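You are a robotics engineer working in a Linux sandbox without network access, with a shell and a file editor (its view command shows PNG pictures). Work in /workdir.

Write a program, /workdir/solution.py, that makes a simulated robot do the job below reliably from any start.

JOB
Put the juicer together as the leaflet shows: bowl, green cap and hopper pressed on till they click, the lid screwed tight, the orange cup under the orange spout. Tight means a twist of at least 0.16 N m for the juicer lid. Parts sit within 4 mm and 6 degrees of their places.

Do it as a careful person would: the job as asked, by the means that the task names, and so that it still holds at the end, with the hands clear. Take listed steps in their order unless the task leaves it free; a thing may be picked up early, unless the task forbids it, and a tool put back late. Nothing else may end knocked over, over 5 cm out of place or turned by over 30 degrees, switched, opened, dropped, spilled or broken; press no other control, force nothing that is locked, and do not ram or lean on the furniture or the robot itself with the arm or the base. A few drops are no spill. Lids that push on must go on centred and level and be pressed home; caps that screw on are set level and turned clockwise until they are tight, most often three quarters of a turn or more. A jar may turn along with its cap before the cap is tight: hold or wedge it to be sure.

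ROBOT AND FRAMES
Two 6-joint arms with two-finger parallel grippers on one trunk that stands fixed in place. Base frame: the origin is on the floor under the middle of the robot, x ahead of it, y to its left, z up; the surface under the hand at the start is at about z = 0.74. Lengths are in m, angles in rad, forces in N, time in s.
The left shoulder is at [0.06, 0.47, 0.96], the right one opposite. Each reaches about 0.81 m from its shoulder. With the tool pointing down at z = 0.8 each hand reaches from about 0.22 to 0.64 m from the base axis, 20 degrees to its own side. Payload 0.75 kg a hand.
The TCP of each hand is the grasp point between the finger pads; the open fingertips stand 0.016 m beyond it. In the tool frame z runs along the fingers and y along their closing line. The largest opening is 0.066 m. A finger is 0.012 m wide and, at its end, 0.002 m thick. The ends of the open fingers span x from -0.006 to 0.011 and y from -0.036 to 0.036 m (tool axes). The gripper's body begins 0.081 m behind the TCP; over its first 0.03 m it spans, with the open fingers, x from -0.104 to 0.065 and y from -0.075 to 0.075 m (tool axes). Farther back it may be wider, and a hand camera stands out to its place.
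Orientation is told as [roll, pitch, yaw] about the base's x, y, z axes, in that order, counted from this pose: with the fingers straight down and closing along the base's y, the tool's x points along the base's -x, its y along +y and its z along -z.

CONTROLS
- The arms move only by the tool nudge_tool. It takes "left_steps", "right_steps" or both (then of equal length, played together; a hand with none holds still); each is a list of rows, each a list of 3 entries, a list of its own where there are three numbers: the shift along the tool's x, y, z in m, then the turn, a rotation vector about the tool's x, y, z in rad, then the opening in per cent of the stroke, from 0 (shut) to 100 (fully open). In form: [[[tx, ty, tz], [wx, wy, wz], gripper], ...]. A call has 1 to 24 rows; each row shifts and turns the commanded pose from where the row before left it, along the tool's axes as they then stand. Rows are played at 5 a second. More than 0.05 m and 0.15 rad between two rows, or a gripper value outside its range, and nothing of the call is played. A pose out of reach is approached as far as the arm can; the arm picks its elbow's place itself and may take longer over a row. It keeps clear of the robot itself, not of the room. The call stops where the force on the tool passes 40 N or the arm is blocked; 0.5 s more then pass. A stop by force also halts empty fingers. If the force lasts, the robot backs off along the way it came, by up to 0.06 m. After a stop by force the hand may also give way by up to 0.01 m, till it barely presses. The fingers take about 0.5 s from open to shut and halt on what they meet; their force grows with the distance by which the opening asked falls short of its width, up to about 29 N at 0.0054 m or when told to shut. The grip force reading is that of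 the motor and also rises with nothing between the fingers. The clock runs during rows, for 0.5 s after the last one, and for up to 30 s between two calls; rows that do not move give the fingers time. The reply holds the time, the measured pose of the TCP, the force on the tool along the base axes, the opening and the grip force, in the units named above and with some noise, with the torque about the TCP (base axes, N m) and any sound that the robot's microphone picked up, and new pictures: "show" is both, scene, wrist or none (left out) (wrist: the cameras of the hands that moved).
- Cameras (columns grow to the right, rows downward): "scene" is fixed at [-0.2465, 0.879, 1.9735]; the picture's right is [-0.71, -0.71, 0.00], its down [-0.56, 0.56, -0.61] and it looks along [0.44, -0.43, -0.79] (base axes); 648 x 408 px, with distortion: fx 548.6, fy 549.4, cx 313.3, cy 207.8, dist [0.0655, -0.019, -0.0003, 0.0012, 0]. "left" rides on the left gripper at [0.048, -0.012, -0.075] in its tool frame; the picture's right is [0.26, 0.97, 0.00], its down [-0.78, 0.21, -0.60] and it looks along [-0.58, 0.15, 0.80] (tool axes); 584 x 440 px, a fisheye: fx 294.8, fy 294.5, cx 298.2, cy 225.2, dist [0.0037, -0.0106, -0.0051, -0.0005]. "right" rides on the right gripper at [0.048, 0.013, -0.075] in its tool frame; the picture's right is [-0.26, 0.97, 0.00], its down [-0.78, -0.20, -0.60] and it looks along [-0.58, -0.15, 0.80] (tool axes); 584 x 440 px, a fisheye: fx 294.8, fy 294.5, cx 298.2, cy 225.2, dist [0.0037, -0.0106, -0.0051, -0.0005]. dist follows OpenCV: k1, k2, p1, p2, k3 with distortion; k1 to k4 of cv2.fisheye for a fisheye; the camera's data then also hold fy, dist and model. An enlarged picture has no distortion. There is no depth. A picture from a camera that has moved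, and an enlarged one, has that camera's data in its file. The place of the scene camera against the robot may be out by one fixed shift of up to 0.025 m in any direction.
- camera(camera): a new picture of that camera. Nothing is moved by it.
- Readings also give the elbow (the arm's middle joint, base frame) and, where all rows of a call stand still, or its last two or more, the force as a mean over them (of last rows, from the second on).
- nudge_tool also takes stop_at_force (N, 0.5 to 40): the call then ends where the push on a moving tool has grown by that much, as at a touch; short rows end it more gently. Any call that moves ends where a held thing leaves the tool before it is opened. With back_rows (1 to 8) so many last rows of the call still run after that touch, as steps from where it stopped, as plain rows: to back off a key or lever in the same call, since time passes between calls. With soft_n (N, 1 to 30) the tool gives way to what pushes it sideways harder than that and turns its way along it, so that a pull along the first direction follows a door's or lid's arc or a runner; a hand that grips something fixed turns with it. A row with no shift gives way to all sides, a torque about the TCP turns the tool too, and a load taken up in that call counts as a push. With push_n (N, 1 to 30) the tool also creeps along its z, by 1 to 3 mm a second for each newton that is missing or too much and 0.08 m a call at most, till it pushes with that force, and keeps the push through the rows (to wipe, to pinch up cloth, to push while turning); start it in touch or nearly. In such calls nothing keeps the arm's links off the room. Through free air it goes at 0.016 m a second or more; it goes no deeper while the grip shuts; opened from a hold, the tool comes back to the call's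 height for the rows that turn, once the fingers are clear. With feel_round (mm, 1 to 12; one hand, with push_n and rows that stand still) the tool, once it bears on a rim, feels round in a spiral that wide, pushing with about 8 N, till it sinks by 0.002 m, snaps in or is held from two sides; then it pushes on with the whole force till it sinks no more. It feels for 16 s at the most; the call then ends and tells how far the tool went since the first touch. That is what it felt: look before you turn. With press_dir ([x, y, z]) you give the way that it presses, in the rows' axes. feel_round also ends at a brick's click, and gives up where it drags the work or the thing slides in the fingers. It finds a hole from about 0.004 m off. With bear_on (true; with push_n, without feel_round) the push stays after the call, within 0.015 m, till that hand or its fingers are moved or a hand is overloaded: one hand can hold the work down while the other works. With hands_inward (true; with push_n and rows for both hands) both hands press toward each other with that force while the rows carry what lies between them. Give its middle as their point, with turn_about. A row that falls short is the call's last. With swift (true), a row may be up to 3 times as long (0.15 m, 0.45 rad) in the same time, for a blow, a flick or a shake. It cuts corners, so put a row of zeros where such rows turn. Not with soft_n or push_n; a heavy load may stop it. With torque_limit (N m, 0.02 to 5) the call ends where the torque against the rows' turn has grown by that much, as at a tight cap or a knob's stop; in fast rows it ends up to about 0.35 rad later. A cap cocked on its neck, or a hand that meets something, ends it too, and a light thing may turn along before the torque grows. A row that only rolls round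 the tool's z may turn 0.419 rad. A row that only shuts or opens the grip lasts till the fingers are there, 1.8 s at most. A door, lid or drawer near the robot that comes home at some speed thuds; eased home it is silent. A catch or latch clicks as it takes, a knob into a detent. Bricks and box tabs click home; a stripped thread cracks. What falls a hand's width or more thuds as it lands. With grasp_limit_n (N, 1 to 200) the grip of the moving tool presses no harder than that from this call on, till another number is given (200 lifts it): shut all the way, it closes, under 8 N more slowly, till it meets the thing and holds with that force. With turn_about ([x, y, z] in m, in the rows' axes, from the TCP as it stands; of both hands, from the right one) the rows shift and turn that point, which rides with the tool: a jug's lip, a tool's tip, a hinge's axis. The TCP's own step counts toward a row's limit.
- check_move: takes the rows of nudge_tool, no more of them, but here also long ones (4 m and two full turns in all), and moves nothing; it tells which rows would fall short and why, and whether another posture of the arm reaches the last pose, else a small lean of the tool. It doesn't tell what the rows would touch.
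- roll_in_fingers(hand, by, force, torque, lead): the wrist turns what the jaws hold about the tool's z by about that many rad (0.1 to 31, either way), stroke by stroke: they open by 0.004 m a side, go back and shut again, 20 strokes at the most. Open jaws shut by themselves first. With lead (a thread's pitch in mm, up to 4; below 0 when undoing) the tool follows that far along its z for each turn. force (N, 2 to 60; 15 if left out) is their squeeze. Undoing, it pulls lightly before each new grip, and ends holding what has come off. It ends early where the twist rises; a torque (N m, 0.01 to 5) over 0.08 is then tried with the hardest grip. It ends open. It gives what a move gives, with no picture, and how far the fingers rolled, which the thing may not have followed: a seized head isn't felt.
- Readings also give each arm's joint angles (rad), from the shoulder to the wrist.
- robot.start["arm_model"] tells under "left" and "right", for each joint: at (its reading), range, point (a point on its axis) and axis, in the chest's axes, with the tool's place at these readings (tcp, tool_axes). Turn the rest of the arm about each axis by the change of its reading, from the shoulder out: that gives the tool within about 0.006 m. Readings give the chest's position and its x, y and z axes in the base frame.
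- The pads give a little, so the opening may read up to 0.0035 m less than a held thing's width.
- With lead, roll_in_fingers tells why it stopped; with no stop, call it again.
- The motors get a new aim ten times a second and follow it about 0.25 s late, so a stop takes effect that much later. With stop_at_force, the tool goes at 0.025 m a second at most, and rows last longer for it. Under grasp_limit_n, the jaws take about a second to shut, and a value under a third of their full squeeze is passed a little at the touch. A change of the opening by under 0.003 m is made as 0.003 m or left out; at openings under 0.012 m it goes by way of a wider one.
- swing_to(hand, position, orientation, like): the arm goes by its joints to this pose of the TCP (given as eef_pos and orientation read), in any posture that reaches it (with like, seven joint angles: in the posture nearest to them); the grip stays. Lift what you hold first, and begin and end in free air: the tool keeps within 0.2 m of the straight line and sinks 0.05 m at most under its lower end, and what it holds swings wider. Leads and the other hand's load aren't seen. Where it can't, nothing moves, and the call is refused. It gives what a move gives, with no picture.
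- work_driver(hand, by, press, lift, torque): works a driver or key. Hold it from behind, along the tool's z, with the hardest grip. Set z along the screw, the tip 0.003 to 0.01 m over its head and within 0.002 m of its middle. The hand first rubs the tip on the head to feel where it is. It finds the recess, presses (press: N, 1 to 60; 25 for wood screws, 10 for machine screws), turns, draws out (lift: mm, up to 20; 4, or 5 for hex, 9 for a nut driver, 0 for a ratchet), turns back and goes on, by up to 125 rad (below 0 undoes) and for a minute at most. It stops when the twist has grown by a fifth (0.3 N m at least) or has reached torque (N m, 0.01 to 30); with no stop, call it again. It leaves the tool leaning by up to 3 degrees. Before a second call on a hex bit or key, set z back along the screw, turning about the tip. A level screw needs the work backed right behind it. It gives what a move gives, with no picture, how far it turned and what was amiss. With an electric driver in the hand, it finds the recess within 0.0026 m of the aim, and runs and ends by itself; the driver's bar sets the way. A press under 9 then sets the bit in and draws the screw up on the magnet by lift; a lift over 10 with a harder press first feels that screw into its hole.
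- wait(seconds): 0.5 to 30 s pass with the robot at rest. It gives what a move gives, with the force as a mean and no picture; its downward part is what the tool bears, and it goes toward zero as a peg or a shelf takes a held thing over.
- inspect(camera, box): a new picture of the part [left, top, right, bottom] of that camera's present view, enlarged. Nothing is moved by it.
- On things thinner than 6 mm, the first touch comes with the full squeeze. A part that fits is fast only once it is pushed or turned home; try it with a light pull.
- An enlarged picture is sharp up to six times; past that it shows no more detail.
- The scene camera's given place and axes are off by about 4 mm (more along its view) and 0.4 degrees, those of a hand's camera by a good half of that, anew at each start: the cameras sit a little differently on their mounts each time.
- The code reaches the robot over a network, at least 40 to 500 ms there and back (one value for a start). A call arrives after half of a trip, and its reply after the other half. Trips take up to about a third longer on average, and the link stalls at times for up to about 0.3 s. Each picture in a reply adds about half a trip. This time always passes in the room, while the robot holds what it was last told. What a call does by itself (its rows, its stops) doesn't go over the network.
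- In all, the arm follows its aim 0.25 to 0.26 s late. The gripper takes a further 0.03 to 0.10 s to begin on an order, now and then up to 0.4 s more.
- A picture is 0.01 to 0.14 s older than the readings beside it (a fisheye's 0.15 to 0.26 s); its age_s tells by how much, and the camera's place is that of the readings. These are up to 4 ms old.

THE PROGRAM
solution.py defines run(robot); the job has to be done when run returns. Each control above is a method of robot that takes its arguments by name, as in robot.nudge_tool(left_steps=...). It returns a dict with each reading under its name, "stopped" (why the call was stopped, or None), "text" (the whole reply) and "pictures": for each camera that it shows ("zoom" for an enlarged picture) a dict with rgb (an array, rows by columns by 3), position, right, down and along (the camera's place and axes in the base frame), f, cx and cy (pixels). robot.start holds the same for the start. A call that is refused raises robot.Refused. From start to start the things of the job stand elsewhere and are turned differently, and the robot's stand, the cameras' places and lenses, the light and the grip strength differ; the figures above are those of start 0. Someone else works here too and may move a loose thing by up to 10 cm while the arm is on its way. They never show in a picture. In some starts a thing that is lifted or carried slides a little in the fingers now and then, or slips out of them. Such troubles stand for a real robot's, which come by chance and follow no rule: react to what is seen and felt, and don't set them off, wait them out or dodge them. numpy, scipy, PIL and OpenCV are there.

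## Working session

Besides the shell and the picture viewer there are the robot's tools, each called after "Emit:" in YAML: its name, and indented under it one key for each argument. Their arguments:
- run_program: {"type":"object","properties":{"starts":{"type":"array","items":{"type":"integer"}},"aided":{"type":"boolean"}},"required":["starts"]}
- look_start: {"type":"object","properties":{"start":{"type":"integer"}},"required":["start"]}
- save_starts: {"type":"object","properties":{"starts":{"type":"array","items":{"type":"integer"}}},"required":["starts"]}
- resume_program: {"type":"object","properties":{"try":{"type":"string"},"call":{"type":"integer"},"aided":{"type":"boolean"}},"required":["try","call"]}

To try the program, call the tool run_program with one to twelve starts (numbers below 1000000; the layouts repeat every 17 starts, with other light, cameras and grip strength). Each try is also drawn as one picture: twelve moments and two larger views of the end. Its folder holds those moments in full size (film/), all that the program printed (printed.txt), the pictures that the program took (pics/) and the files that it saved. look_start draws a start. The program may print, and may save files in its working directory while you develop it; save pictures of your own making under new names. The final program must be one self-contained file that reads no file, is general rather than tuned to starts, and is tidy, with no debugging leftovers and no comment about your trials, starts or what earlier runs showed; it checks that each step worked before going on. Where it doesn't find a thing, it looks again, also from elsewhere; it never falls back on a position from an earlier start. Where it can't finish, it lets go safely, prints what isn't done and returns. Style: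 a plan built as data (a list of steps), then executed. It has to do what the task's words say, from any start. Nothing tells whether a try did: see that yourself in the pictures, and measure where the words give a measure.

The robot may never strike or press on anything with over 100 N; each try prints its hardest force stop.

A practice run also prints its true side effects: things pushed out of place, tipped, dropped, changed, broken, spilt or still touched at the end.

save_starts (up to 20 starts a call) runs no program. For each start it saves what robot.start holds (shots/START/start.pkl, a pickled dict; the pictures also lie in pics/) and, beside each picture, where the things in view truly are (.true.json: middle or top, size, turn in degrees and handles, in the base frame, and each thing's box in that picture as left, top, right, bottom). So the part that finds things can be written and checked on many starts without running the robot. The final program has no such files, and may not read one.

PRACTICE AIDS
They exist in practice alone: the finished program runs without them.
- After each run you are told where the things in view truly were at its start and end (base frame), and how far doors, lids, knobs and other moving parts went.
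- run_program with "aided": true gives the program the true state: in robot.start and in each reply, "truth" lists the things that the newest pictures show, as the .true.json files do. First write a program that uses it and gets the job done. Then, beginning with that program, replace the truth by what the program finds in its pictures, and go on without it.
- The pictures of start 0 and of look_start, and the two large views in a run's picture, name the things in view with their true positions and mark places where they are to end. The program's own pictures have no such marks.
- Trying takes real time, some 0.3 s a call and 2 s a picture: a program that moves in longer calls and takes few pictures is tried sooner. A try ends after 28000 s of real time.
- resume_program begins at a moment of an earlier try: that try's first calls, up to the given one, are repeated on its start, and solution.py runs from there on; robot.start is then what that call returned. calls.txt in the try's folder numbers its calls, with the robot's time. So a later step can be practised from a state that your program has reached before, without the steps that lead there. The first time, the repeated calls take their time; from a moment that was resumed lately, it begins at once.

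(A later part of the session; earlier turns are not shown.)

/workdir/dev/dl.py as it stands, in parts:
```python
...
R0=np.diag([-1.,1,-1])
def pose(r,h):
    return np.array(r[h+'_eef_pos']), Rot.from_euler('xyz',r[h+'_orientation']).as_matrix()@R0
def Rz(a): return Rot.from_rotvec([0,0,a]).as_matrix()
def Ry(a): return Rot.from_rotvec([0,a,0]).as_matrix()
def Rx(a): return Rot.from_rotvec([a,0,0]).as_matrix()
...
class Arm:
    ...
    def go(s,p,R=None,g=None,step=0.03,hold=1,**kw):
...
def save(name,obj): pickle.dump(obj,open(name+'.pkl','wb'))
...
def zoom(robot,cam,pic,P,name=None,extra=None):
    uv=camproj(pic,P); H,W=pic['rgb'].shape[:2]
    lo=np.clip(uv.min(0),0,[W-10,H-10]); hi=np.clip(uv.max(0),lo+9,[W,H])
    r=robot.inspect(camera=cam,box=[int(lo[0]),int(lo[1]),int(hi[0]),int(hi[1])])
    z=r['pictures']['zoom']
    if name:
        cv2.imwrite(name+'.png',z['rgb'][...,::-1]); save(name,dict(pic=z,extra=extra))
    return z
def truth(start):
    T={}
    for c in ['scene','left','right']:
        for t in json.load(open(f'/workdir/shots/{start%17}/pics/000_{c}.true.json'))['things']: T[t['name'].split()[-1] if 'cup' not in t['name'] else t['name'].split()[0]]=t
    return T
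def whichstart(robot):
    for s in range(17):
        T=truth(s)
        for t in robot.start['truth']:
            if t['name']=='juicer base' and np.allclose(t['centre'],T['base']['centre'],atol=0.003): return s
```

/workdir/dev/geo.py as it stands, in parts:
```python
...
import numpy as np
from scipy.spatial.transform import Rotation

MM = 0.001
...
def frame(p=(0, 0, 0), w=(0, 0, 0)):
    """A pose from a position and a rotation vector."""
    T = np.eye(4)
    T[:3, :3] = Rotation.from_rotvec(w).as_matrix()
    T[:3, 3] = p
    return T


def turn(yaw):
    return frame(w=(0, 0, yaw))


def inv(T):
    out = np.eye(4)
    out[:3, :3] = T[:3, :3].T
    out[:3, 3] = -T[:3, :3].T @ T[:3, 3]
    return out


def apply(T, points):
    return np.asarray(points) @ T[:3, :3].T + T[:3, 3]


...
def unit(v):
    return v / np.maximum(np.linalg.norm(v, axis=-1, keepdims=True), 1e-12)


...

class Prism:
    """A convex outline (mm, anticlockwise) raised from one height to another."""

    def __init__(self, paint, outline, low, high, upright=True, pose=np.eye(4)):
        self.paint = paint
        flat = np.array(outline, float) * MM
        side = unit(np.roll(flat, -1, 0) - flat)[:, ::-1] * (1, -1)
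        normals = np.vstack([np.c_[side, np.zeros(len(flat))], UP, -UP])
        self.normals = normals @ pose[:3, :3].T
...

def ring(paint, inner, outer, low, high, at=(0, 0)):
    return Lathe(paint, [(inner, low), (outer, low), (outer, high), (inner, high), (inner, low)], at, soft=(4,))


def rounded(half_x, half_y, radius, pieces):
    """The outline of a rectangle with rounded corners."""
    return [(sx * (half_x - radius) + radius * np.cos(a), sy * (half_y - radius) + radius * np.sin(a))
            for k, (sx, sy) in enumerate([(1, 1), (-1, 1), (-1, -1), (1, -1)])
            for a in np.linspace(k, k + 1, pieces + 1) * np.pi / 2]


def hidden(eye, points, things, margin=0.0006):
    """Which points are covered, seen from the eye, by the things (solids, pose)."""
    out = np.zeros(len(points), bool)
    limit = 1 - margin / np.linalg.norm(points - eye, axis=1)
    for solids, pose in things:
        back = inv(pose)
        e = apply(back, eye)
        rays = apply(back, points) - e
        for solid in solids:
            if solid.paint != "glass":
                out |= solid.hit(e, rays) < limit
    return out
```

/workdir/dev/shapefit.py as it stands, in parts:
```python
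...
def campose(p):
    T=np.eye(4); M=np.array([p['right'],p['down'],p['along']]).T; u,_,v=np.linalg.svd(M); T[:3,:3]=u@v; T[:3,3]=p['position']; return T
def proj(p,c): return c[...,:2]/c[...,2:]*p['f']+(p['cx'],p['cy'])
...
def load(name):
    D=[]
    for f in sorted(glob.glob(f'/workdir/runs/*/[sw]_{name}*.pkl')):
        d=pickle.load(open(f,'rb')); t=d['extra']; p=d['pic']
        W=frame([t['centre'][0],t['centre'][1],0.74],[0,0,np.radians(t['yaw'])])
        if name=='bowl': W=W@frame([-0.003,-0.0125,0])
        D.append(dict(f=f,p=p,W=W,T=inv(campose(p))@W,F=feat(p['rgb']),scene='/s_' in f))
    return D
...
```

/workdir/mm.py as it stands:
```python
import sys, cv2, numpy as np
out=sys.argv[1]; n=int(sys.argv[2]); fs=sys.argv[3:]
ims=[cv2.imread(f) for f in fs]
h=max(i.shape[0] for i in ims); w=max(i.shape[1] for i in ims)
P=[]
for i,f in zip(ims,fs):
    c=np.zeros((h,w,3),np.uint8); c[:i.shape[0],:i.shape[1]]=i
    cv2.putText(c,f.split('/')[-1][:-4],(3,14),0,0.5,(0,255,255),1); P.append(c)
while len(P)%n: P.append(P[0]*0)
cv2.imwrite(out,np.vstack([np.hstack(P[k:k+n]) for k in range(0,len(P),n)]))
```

View /workdir/v/a.png

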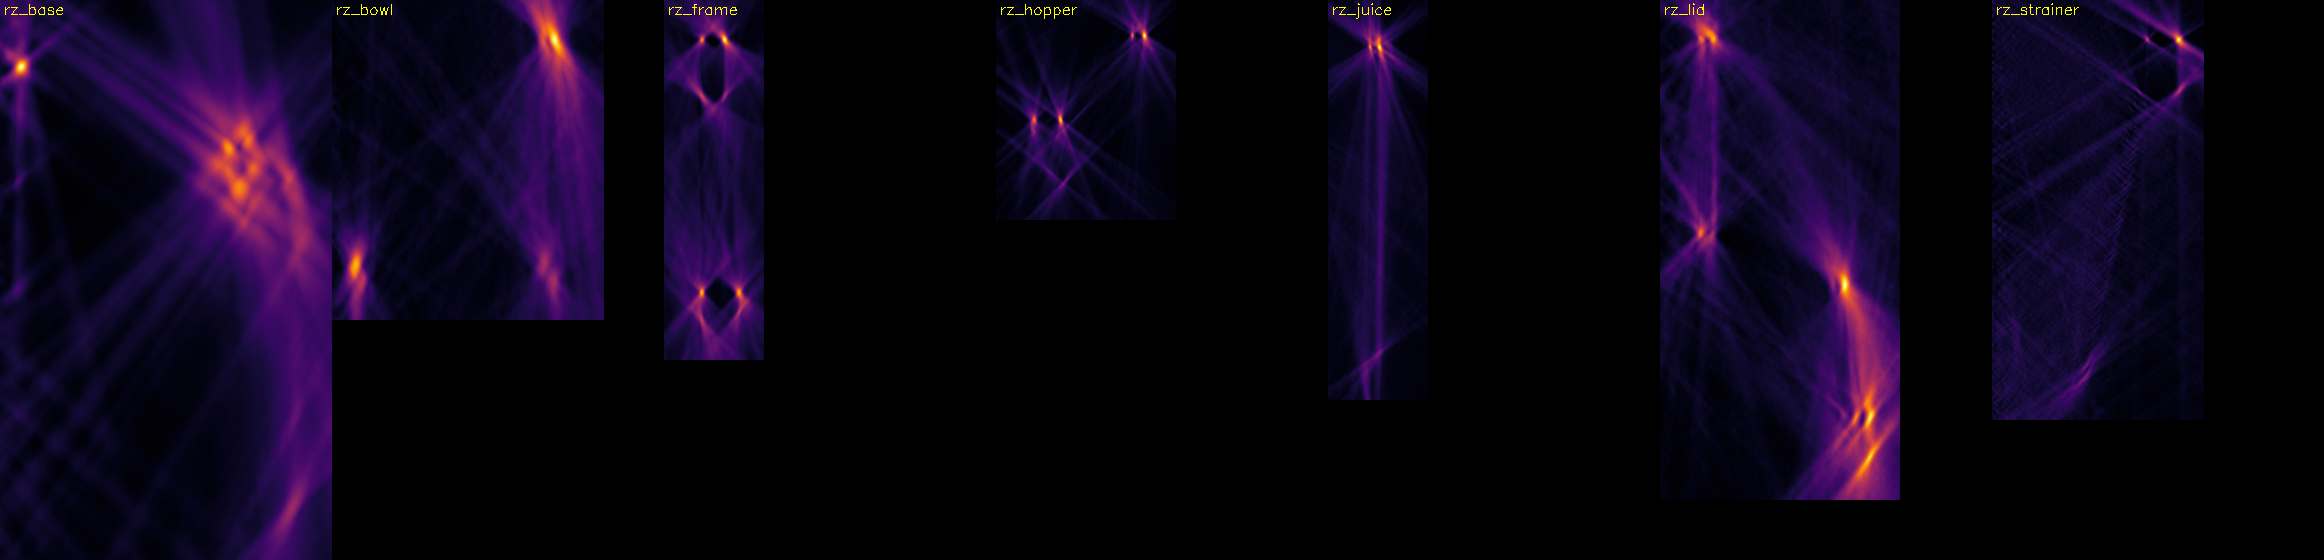

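View /workdir/v/b.png

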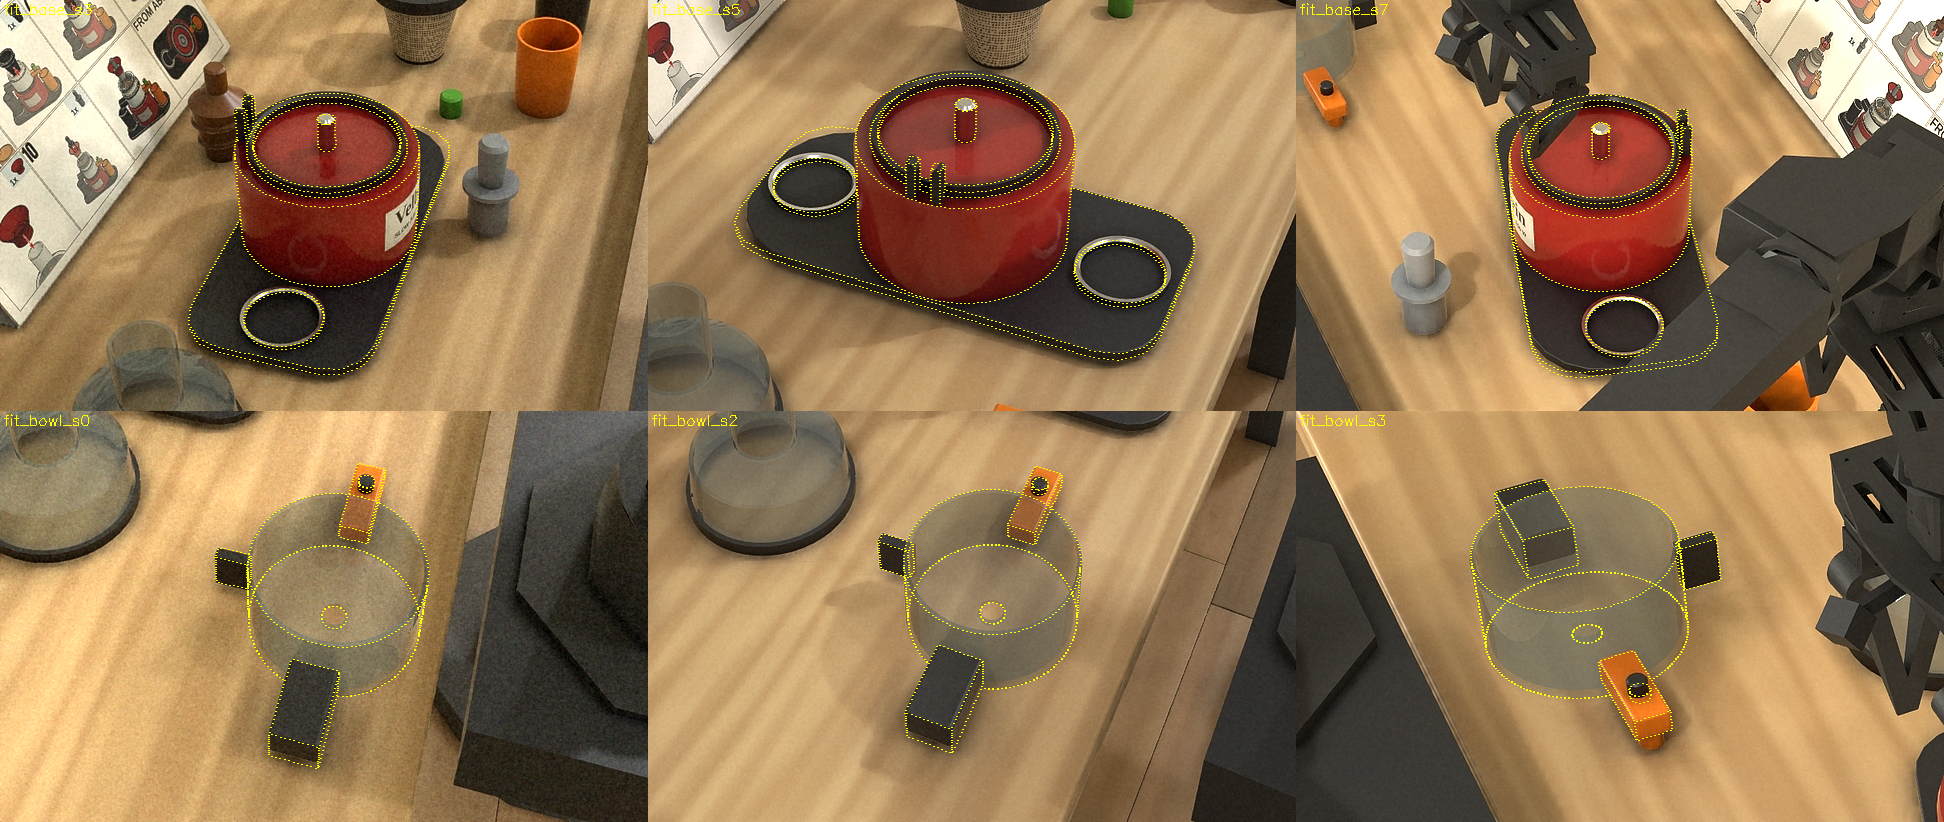

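```bash
cd /workdir; cat > solution.py <<'E'
import sys; sys.path.insert(0,'/workdir/dev')
from dl import *
def run(robot):
    s=whichstart(robot); T=truth(s)
    L=Arm(robot,'left'); Rr=Arm(robot,'right')
    sc=robot.start['pictures']['scene']
    Rr.go([0.3,-0.45,1.05])
    L.go([L.p[0],L.p[1],1.05]); L.go([0.40,0.80,1.05]); L.go([0.40,0.80,0.9],Rz(0.5)@R0)
    Rr.go([0.35,-0.50,0.9])
    for g in (100,50,25,0,100):
        for A in (L,Rr):
            r=A.go(A.p,g=g,hold=5)
            z=robot.inspect(camera=A.h,box=[60,40,530,400])['pictures']['zoom']
            n=f'g_{A.h}_{g}'; cv2.imwrite(n+'.png',z['rgb'][...,::-1]); save(n,dict(pic=z,r={k:v for k,v in r.items() if k!='pictures'}))
    for k,(yaw,g) in enumerate([(0,100),(np.pi/2,100),(0.0,0)]):
        cp=sc['position']; p=np.array([0.42,0.62,1.0]); d=cp-p; az=np.arctan2(d[1],d[0]); el=np.arcsin(d[2]/np.linalg.norm(d))
        R=Rz(az-np.pi)@Ry(el)@Rz(yaw)@R0 if False else Rz(az-np.pi+yaw+(2*np.pi if az-np.pi+yaw<-2.5 else 0))@R0
        L.go([L.p[0],L.p[1],1.0]); L.go(p,Rz(0)@R0); r=L.go(p,R,g=g,hold=4)
        zoom(robot,'scene',sc,p+np.array([[a,b,c] for a in(-.08,.08) for b in(-.08,.08) for c in(-.03,.2)]),f'hand_{k}',{k:v for k,v in r.items() if k!='pictures'})
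    L.go([0.4,0.62,1.05],R0,g=100)
    def look(A,n,c,az,el,dist,tag,half,yaw=0):
        t=T[n]; c=np.array(c); d=np.array([np.cos(az)*np.sin(el),np.sin(az)*np.sin(el),-np.cos(el)]); cam_pos=c-d*dist
        R=Rz(az)@Ry(-(el-0.28))@R0
        p=cam_pos-R@np.array([0.048,0,-0.075])
        A.go([A.p[0],A.p[1],max(A.p[2],p[2],0.98)]); A.go([p[0],p[1],A.p[2]],R); r=A.go(p,R,show='wrist')
        zoom(robot,A.h,r['pictures'][A.h],c+half*np.array([[1,0,0],[-1,0,0],[0,1,0],[0,-1,0],[0,0,0.6],[0,0,-0.6]]),f'w_{n}_{tag}',t)
    for n in('bowl','lid','base'):
        t=T[n]; c=np.array(t['centre']); a0=np.arctan2(c[1]-0.47,c[0]-0.06); y=np.radians(t['yaw'])
        if n=='base':
            for k,(da,el) in enumerate([(0,0.3),(-0.7,0.7),(0.7,0.7),(0,0.8)]): look(L,n,[c[0],c[1],0.83],a0+da,el,0.26,f'c{k}',0.085)
            for k,sg in enumerate((1,-1)): look(L,n,[c[0]+sg*0.11*np.cos(y),c[1]+sg*0.11*np.sin(y),0.75],a0,0.3,0.30,f'e{k}',0.09)
        else:
            for k,(da,el) in enumerate([(-0.9,0.7),(0.9,0.7)]): look(L,n,c,a0+da,el,0.27,f'c{k}',0.11 if n=='bowl' else 0.075)
E
```

```text
(no output)
```

Emit:
run_program:
  starts: [12,4]
  aided: true

```text
start 12: the program ran to its end; ended at 135 s after 79 calls; force stops 0; side effects: none; picture: runs/006_start12/film.png
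truly, at the start (base frame, m): juicer base middle [0.451, 0.24, 0.802], turned 2.0 degrees; juice cup middle [0.408, -0.161, 0.779], turned 107.0 degrees; pulp cup middle [0.317, -0.189, 0.779], turned 169.0 degrees; wiper frame middle [0.609, 0.639, 0.775], turned -116.0 degrees; juicer strainer middle [0.519, 0.012, 0.782], turned -142.0 degrees; juicer auger middle [0.556, -0.111, 0.787], turned -16.0 degrees; food pusher middle [0.448, -0.379, 0.786], turned -166.0 degrees; juicer bowl middle [0.356, 0.503, 0.77], turned -87.0 degrees; drip stop cap middle [0.447, -0.09, 0.751], turned -39.0 degrees; juicer lid middle [0.538, 0.474, 0.792], turned -180.0 degrees; juicer hopper middle [0.609, -0.229, 0.758], turned 112.0 degrees
truly, at the end (base frame, m): juicer base middle [0.451, 0.24, 0.802], turned 2.0 degrees; juice cup middle [0.408, -0.161, 0.779], turned 107.0 degrees; pulp cup middle [0.317, -0.189, 0.779], turned 169.0 degrees; wiper frame middle [0.609, 0.639, 0.775], turned -116.0 degrees; juicer strainer middle [0.519, 0.012, 0.782], turned -142.0 degrees; juicer auger middle [0.556, -0.111, 0.787], turned -16.0 degrees; food pusher middle [0.448, -0.379, 0.786], turned -166.0 degrees; juicer bowl middle [0.356, 0.503, 0.77], turned -87.0 degrees; juicer lid middle [0.538, 0.474, 0.792], turned -180.0 degrees; juicer hopper middle [0.609, -0.229, 0.758], turned 112.0 degrees

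start 4: the program ran to its end; ended at 110 s after 78 calls; force stops 0; side effects: none; picture: runs/006_start4/film.png
truly, at the start (base frame, m): juicer base middle [0.465, 0.301, 0.802], turned -90.0 degrees; juice cup middle [0.313, 0.404, 0.779], turned 40.0 degrees; pulp cup middle [0.277, -0.057, 0.779], turned -163.0 degrees; wiper frame middle [0.515, 0.7, 0.775], turned 141.0 degrees; juicer strainer middle [0.627, 0.056, 0.782], turned 97.0 degrees; juicer auger middle [0.351, 0.046, 0.787], turned -48.0 degrees; food pusher middle [0.485, 0.084, 0.786], turned 74.0 degrees; juicer bowl middle [0.3, 0.626, 0.77], turned 93.0 degrees; drip stop cap middle [0.44, -0.178, 0.751], turned -28.0 degrees; juicer lid middle [0.525, 0.544, 0.792], turned -90.0 degrees; juicer hopper middle [0.626, -0.091, 0.758], turned 43.0 degrees
truly, at the end (base frame, m): juicer base middle [0.465, 0.301, 0.802], turned -90.0 degrees; juice cup middle [0.313, 0.404, 0.779], turned 40.0 degrees; pulp cup middle [0.277, -0.057, 0.779], turned -163.0 degrees; wiper frame middle [0.515, 0.7, 0.775], turned 141.0 degrees; juicer strainer middle [0.627, 0.056, 0.782], turned 97.0 degrees; juicer auger middle [0.351, 0.046, 0.787], turned -48.0 degrees; food pusher middle [0.485, 0.084, 0.786], turned 74.0 degrees; juicer bowl middle [0.3, 0.626, 0.77], turned 93.0 degrees; drip stop cap middle [0.44, -0.178, 0.751], turned -28.0 degrees; juicer lid middle [0.525, 0.544, 0.792], turned -90.0 degrees; juicer hopper middle [0.626, -0.091, 0.758], turned 43.0 degrees; juicer leaflet middle [0.766, 0.364, 0.873], turned -92.0 degrees; white bake box lid flap middle [0.407, -0.843, 0.741], turned to 0.0 degrees (shut 90.0, open 0.0)
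truly, parts that move: white bake box lid flap turns from 90 (shut) to 0 (open) degrees: 0 at the start, 0 to 0 on the way, 0 at the end
```

```bash
cd /workdir/runs/006_start12; python3 ../../mm.py ../../v/a.png 3 g_left_100.png g_left_0.png g_right_100.png hand_*.png
```

```text
(no output)
```

View /workdir/v/a.png

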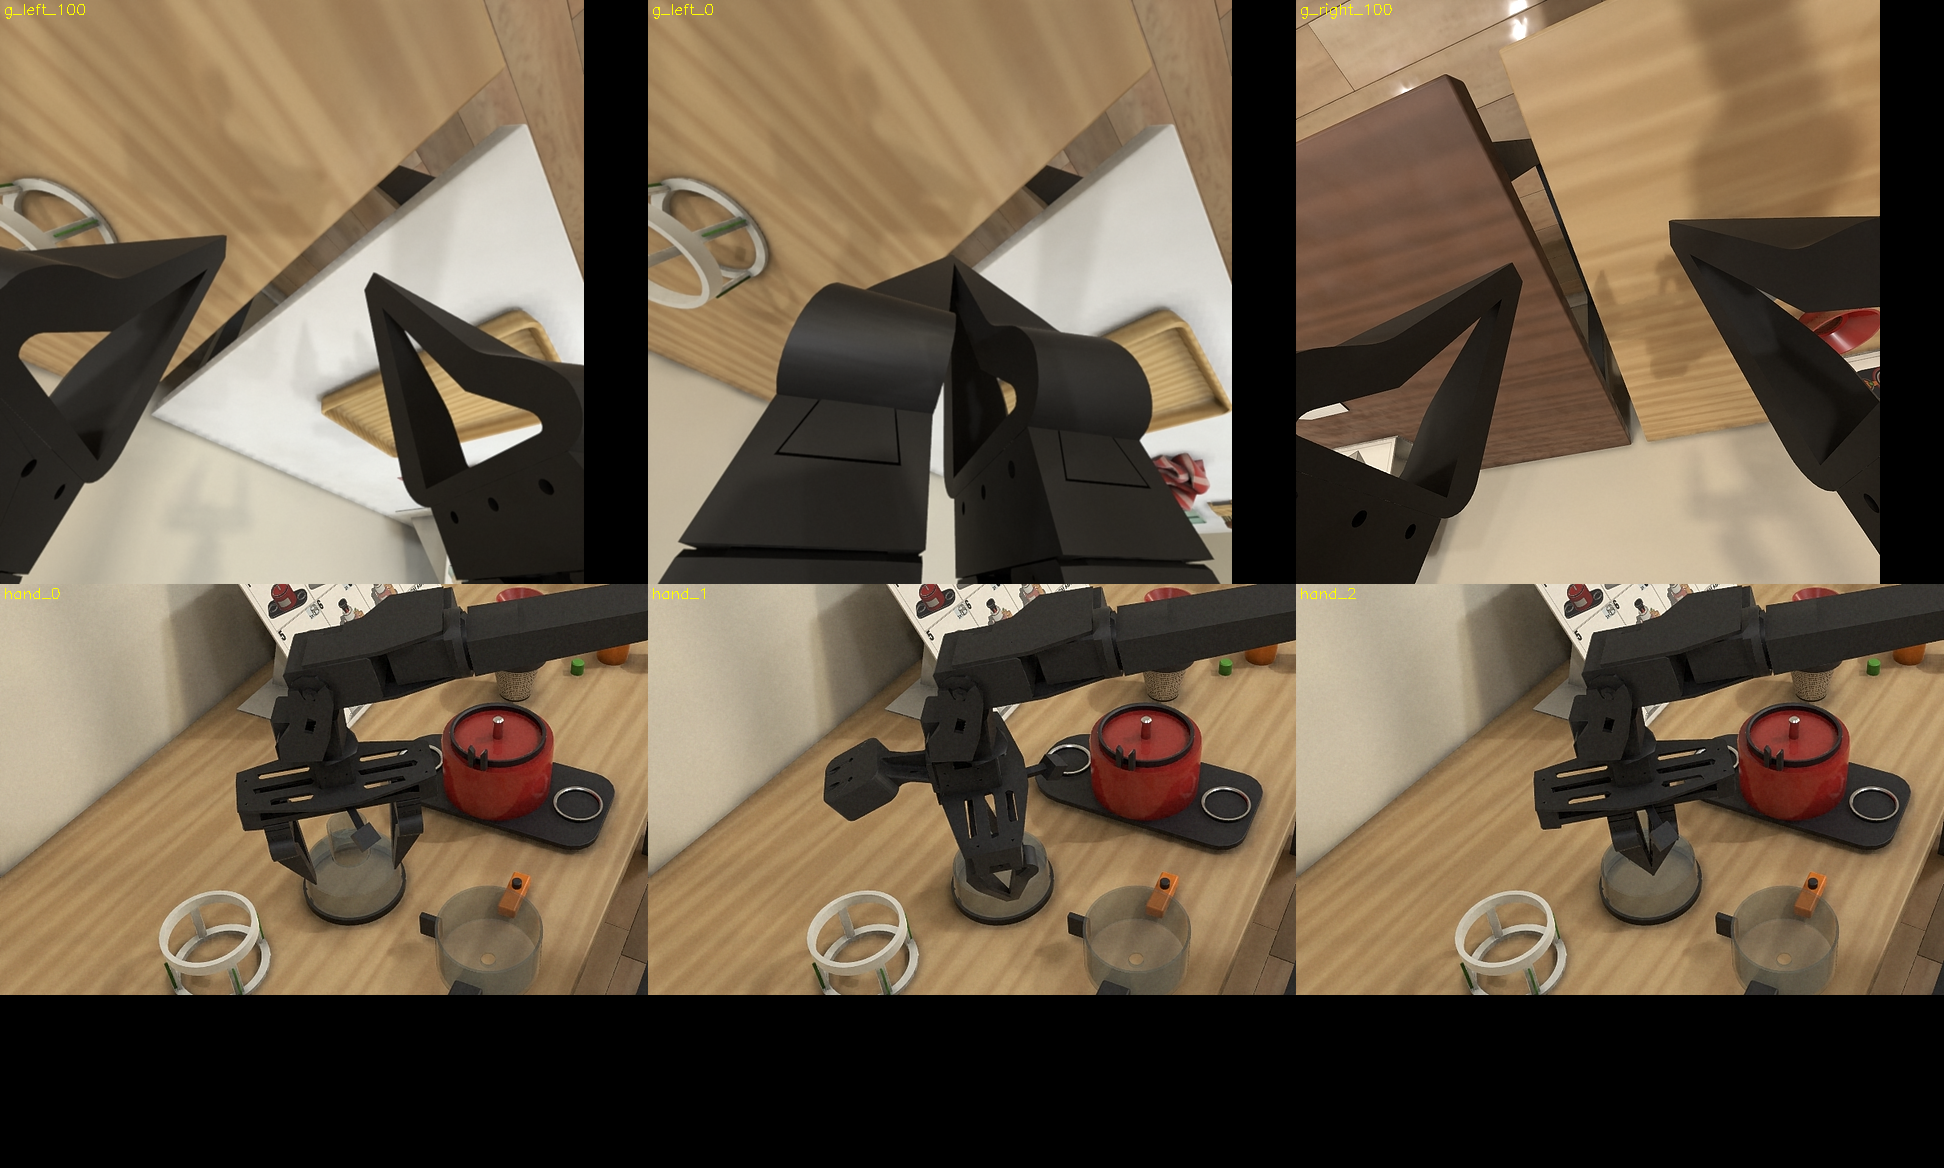

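```bash
cd /workdir; cat > solution.py <<'E'
import sys; sys.path.insert(0,'/workdir/dev')
from dl import *
def run(robot):
    s=whichstart(robot); T=truth(s)
    L=Arm(robot,'left'); Rr=Arm(robot,'right')
    p=np.array([0.40,0.20,1.10])
    L.go(p,R0)
    az=np.pi/2-0.15; el=np.pi/2
    d=np.array([np.cos(az),np.sin(az),0]); R=Rz(az)@Ry(-(el-0.30))@R0
    cam=p+[0,0,0.04]-d*0.36
    Rr.go([0.32,-0.25,1.1]); Rr.go(cam-R@np.array([0.048,0,-0.075]),R)
    for k,(yaw,g) in enumerate([(az,50),(az-np.pi/2,50),(az-np.pi,50)]):
        L.go(p,Rz(yaw)@R0,g=g,hold=4); r=robot.camera(camera='right'); pic=r['pictures']['right']
        zoom(robot,'right',pic,p+np.array([[a,0,c] for a in(-.1,.1) for c in(-.03,.17)]),f'side_{k}',{k:v for k,v in L.r.items() if k!='pictures'})
    Rr.go([0.3,-0.4,1.05],R0)
    L.go(p,R0,g=100)
    # friction data + true pose data
    rng=np.random.default_rng(0); log=[]
    t=T['base']; c=np.array(t['centre'])
    for k in range(60):
        if k%6==0:
            yaw=rng.uniform(-1.5,1.5)-0.4; R=Rz(yaw)@Ry(rng.uniform(-0.3,0.1))@Rx(rng.uniform(-.2,.2))@R0
            q=np.array([c[0],c[1],0.84])-R@np.array([0.01,0,0.15])
            L.go([L.p[0],L.p[1],max(q[2],L.p[2])])
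        else:
            q=L.p+rng.normal(0,[0.012,0.004,0.002][k%3],3); R=Rot.from_rotvec(rng.normal(0,0.02,3)).as_matrix()@L.R
        r=L.go(q,R)
        e={k:v for k,v in r.items() if k not in('pictures','text','truth')}; e['cmd']=(L.p,L.R)
        e['pic']=robot.inspect(camera='left',box=[130,0,450,260])['pictures']['zoom']; log.append(e)
    save('log',dict(log=log,model=robot.start['arm_model'],base=t))
E
```

```text
(no output)
```

Emit:
run_program:
  starts: [4,21,12]
  aided: true

```text
start 4: the program ran to its end; ended at 120 s after 144 calls; force stops 0; side effects: none; picture: runs/007_start4/film.png
truly, at the start (base frame, m): juicer base middle [0.465, 0.301, 0.802], turned -90.0 degrees; juice cup middle [0.313, 0.404, 0.779], turned 40.0 degrees; pulp cup middle [0.277, -0.057, 0.779], turned -163.0 degrees; wiper frame middle [0.515, 0.7, 0.775], turned 141.0 degrees; juicer strainer middle [0.627, 0.056, 0.782], turned 97.0 degrees; juicer auger middle [0.351, 0.046, 0.787], turned -48.0 degrees; food pusher middle [0.485, 0.084, 0.786], turned 74.0 degrees; juicer bowl middle [0.3, 0.626, 0.77], turned 93.0 degrees; drip stop cap middle [0.44, -0.178, 0.751], turned -28.0 degrees; juicer lid middle [0.525, 0.544, 0.792], turned -90.0 degrees; juicer hopper middle [0.626, -0.091, 0.758], turned 43.0 degrees
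truly, at the end (base frame, m): juicer base middle [0.465, 0.301, 0.802], turned -90.0 degrees; juice cup middle [0.313, 0.404, 0.779], turned 40.0 degrees; pulp cup middle [0.277, -0.057, 0.779], turned -163.0 degrees; wiper frame middle [0.515, 0.7, 0.775], turned 141.0 degrees; juicer strainer middle [0.627, 0.056, 0.782], turned 97.0 degrees; juicer auger middle [0.351, 0.046, 0.787], turned -48.0 degrees; food pusher middle [0.485, 0.084, 0.786], turned 74.0 degrees; juicer bowl middle [0.3, 0.626, 0.77], turned 93.0 degrees; drip stop cap middle [0.44, -0.178, 0.751], turned -28.0 degrees; juicer lid middle [0.525, 0.544, 0.792], turned -90.0 degrees; juicer hopper middle [0.626, -0.091, 0.758], turned 43.0 degrees; juicer leaflet middle [0.766, 0.364, 0.873], turned -92.0 degrees

start 21: the program ran to its end; ended at 145 s after 144 calls; force stops 0; side effects: none; picture: runs/007_start21/film.png
truly, at the start (base frame, m): juicer base middle [0.465, 0.301, 0.802], turned -90.0 degrees; juice cup middle [0.313, 0.404, 0.779], turned 40.0 degrees; pulp cup middle [0.277, -0.057, 0.779], turned -163.0 degrees; wiper frame middle [0.515, 0.7, 0.775], turned 141.0 degrees; juicer strainer middle [0.627, 0.055, 0.782], turned 97.0 degrees; juicer auger middle [0.351, 0.046, 0.787], turned -48.0 degrees; food pusher middle [0.485, 0.084, 0.786], turned 74.0 degrees; juicer bowl middle [0.3, 0.626, 0.77], turned 93.0 degrees; drip stop cap middle [0.44, -0.178, 0.751], turned -28.0 degrees; juicer lid middle [0.525, 0.544, 0.792], turned -90.0 degrees; juicer hopper middle [0.626, -0.091, 0.758], turned 43.0 degrees
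truly, at the end (base frame, m): juicer base middle [0.465, 0.301, 0.802], turned -90.0 degrees; juice cup middle [0.313, 0.404, 0.779], turned 40.0 degrees; pulp cup middle [0.277, -0.057, 0.779], turned -163.0 degrees; wiper frame middle [0.515, 0.7, 0.775], turned 141.0 degrees; juicer strainer middle [0.627, 0.055, 0.782], turned 97.0 degrees; juicer auger middle [0.351, 0.046, 0.787], turned -48.0 degrees; food pusher middle [0.485, 0.084, 0.786], turned 74.0 degrees; juicer bowl middle [0.3, 0.626, 0.77], turned 93.0 degrees; drip stop cap middle [0.44, -0.178, 0.751], turned -28.0 degrees; juicer lid middle [0.525, 0.544, 0.792], turned -90.0 degrees; juicer hopper middle [0.626, -0.091, 0.758], turned 43.0 degrees; juicer leaflet middle [0.766, 0.364, 0.873], turned -92.0 degrees

start 12: the program ran to its end; ended at 164 s after 144 calls; force stops 0; side effects: none; picture: runs/007_start12/film.png
truly, at the start (base frame, m): juicer base middle [0.451, 0.24, 0.802], turned 2.0 degrees; juice cup middle [0.408, -0.161, 0.779], turned 107.0 degrees; pulp cup middle [0.317, -0.189, 0.779], turned 169.0 degrees; wiper frame middle [0.609, 0.639, 0.775], turned -116.0 degrees; juicer strainer middle [0.519, 0.012, 0.782], turned -142.0 degrees; juicer auger middle [0.556, -0.111, 0.787], turned -16.0 degrees; food pusher middle [0.448, -0.379, 0.786], turned -166.0 degrees; juicer bowl middle [0.356, 0.503, 0.77], turned -87.0 degrees; drip stop cap middle [0.447, -0.09, 0.751], turned -39.0 degrees; juicer lid middle [0.538, 0.474, 0.792], turned -180.0 degrees; juicer hopper middle [0.609, -0.229, 0.758], turned 112.0 degrees
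truly, at the end (base frame, m): juicer base middle [0.451, 0.24, 0.802], turned 2.0 degrees; juice cup middle [0.408, -0.161, 0.779], turned 107.0 degrees; pulp cup middle [0.317, -0.189, 0.779], turned 169.0 degrees; wiper frame middle [0.609, 0.639, 0.775], turned -116.0 degrees; juicer strainer middle [0.519, 0.012, 0.782], turned -142.0 degrees; juicer auger middle [0.556, -0.111, 0.787], turned -16.0 degrees; food pusher middle [0.448, -0.379, 0.786], turned -166.0 degrees; juicer bowl middle [0.356, 0.503, 0.77], turned -87.0 degrees; drip stop cap middle [0.447, -0.09, 0.751], turned -39.0 degrees; juicer lid middle [0.538, 0.474, 0.792], turned -180.0 degrees; juicer hopper middle [0.609, -0.229, 0.758], turned 112.0 degrees; juicer leaflet middle [0.813, 0.032, 0.873], turned -89.0 degrees
```

```bash
cd /workdir/dev; cat > side.py <<'E'
import pickle,cv2,numpy as np
from shapefit import campose,proj
from geo import *
from dl import pose
ims=[]
for k in range(2):
    d=pickle.load(open(f'../runs/007_start4/side_{k}.pkl','rb')); p=d['pic']; pp,R=pose(d['extra'],'left')
    T=np.eye(4);T[:3,:3]=R;T[:3,3]=pp; C=inv(campose(p))@T
    a=np.arange(-120,120,0.33)*MM; z=np.arange(-170,50,0.33)*MM; A,Z=np.meshgrid(a,z)
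    X=np.stack([0*A,A,Z],-1) if k==0 else np.stack([A,0*A,Z],-1)
    uv=proj(p,apply(C,X)).astype(np.float32); im=cv2.remap(p['rgb'][...,::-1],uv[...,0],uv[...,1],1); im=(255*(im/255.)**0.55).astype(np.uint8)
    for v in range(-120,120,20): cv2.line(im,(int((v+120)/0.33),0),(int((v+120)/0.33),999),(0,255,255) if v else (0,0,255),1); cv2.putText(im,str(v),(int((v+120)/0.33),12),0,0.4,(0,0,255))
    for v in range(-160,50,20): cv2.line(im,(0,int((v+170)/0.33)),(999,int((v+170)/0.33)),(0,255,255) if v else (0,0,255),1); cv2.putText(im,str(v),(0,int((v+170)/0.33)),0,0.4,(0,0,255))
    ims.append(im); print(d['extra']['left_gripper_width'], inv(C)[:3,3])
cv2.imwrite('../v/a.png',np.hstack(ims))
E
python3 side.py
```

```text
0.0329 [ 0.36344738  0.01040982 -0.04122028]
0.0329 [ 0.01422126 -0.36230226 -0.0393365 ]
```

View /workdir/v/a.png

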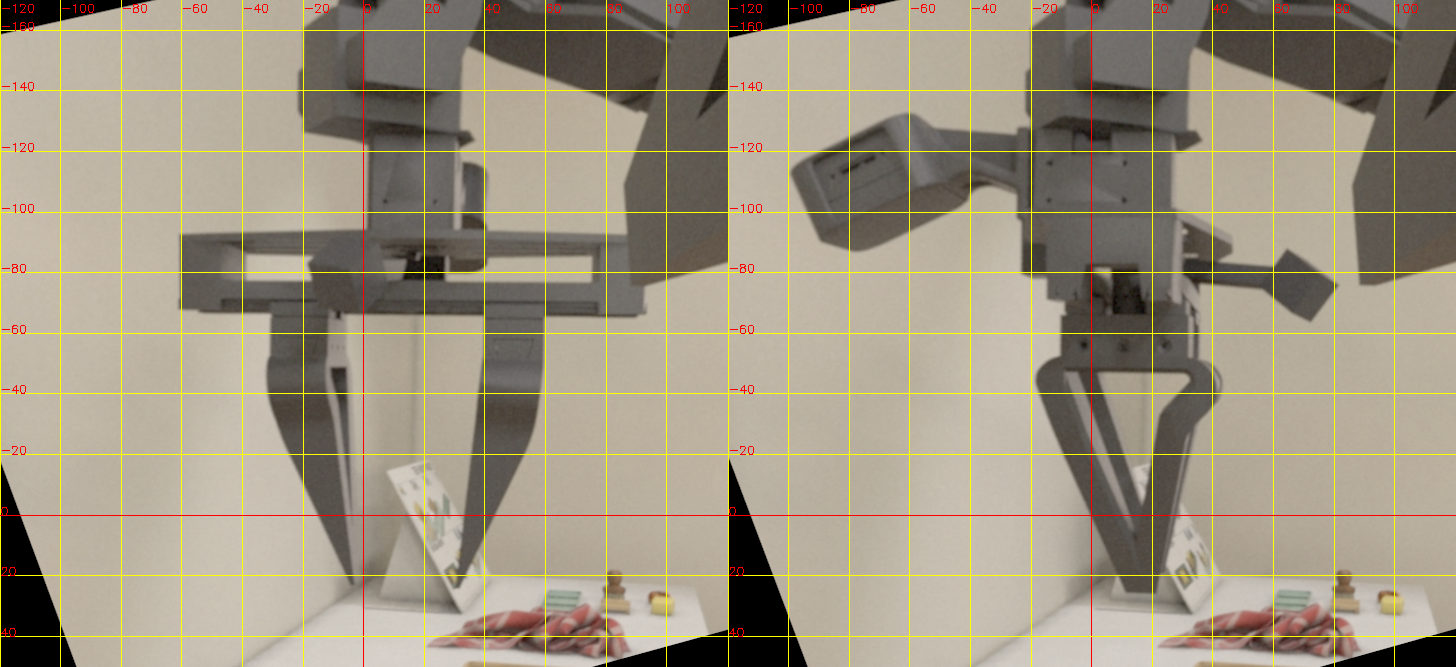

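```bash
cd /workdir/dev; python3 - <<'E'
s=open('geo.py').read()
a=s.index('class Prism:'); b=s.index('def ring(')
new='''class Hull:
    """The convex solid round some corner points (mm)."""

    def __init__(self, paint, corners):
        self.paint = paint
        self.corners = np.array(corners, float) * MM
        hull = ConvexHull(self.corners)
        self.normals, self.offsets = hull.equations[:, :3], -hull.equations[:, 3]
        self.lines = sorted((*sorted(set(hull.simplices[i]) & set(hull.simplices[j])), i, j)
                            for i, others in enumerate(hull.neighbors) for j in others
                            if i < j and self.normals[i] @ self.normals[j] < 0.9999)

    def edges(self, eye, spacing):
        facing = self.normals @ eye > self.offsets
        points, tangents = [], []
        for a, b, i, j in self.lines:
            if facing[i] != facing[j] or (facing[i] and self.normals[i] @ self.normals[j] < 0.5):
                a, b = self.corners[[a, b]]
                n = max(1, round(np.linalg.norm(b - a) / spacing))
                points.append(a + (b - a) * ((np.arange(n) + 0.5) / n)[:, None])
                tangents.append(np.tile(unit(b - a), (n, 1)))
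        return np.vstack(points), np.vstack(tangents)

    def surface(self, spacing):
        low, high = self.corners.min(0), self.corners.max(0)
        counts = np.maximum(2, np.round((high - low) / spacing)).astype(int)
        axes = [a + (b - a) * (np.arange(n) + 0.5) / n for a, b, n in zip(low, high, counts)]
        grid = np.stack(np.meshgrid(*axes), -1).reshape(-1, 3)
        gap = self.offsets - grid @ self.normals.T
        face, depth = gap.argmin(1), gap.min(1)
        return (grid + self.normals[face] * depth[:, None])[(depth >= 0) & (depth < spacing)]

    def hit(self, eye, rays):
        rate = rays @ self.normals.T
        t = (self.offsets - self.normals @ eye) / np.where(rate == 0, 1e-18, rate)
        enter = np.where(rate < 0, t, -np.inf).max(1)
        leave = np.where(rate >= 0, t, np.inf).min(1)
        return np.where((enter < leave) & (leave > 0), enter, np.inf)


def box(paint, x, y, z, yaw=0.0):
    return Hull(paint, apply(turn(yaw), [(a, b, c) for a in x for b in y for c in z]))


'''
s=s[:a]+new+s[b:]
a=s.index('def rounded('); b=s.index('def hidden(')
s=s[:a]+'''def plate(paint, half_x, half_y, radii, height):
    """A slab with rounded corners; radii are those at its +x and -x ends."""
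    corners = []
    for k, (sx, sy) in enumerate([(1, 1), (-1, 1), (-1, -1), (1, -1)]):
        r = radii[sx < 0]
        corners += [(sx * (half_x - r) + r * np.cos(a), sy * (half_y - r) + r * np.sin(a), z)
                    for a in np.linspace(k, k + 1, 5) * np.pi / 2 for z in (0, height)]
    return Hull(paint, corners)


'''+s[b:]
s=s.replace("from scipy.spatial.transform","from scipy.spatial import ConvexHull\nfrom scipy.spatial.transform")
s+='''

def finger(side):
    """One finger in the tool frame, with the jaws shut."""
    def section(z, x0, x1, y0, y1):
        return [(x, side * y, z) for x in (x0, x1) for y in (y0, y1)]
    return [Hull("black", section(16, -3.5, 6.5, 0, 2) + section(-34, -21, 18, 2.5, 23) + section(-54, -29, 18, 4, 24)),
            Hull("black", section(-36, -20, 19, 3, 24) + section(-46, -25, 28, 3, 25) + section(-57, -29, 29, 4, 25)
                 + section(-80, -20, 22, 4, 25))]
'''
open('geo.py','w').write(s)
E
cat > fmask.py <<'E'
import pickle,cv2,numpy as np,sys
from shapefit import campose,proj
from geo import *
from dl import pose
ims=[]
for st,h,g in [(12,'left',100),(12,'left',25),(12,'right',50),(4,'left',50),(4,'left',0),(4,'right',100)]:
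    d=pickle.load(open(f'../runs/006_start{st}/g_{h}_{g}.pkl','rb')); p=d['pic']; pp,R=pose(d['r'],h); w=d['r'][h+'_gripper_width']
    T=np.eye(4);T[:3,:3]=R;T[:3,3]=pp; C=inv(campose(p))@T; eye=inv(C)[:3,3]
    th=[(finger(s),frame([0,s*w/2,0])) for s in(-1,1)]
    u,v=np.meshgrid(np.arange(584),np.arange(584)); c=np.stack([(u-p['cx'])/p['f'],(v-p['cy'])/p['f'],u*0+1],-1).reshape(-1,3)
    m=hidden(eye,apply(inv(C),c),th).reshape(584,584).astype(np.uint8)
    im=(255*(p['rgb'][...,::-1]/255.)**0.7).astype(np.uint8); im[cv2.morphologyEx(m,cv2.MORPH_GRADIENT,np.ones((2,2)))>0]=(0,255,255); ims.append(im[130:]); print(w,eye)
cv2.imwrite('../v/a.png',np.vstack([np.hstack(ims[:3]),np.hstack(ims[3:])]))
E
python3 fmask.py; cd ../runs/006_start12;  python3 ../../mm.py ../../v/b.png 3 w_base_c0.png w_base_c1.png w_base_e0.png w_base_e1.png w_bowl_c0.png w_bowl_c1.png
```

```text
0.066 [ 0.04678189 -0.01331715 -0.07541783]
0.0158 [ 0.04675185 -0.01328143 -0.07509626]
0.033 [ 0.04747359  0.01175487 -0.07542899]
0.0329 [ 0.04754085 -0.01193374 -0.07531895]
0.0 [ 0.04742522 -0.01163231 -0.0751688 ]
0.0661 [ 0.04684911  0.01300503 -0.07534322]
```

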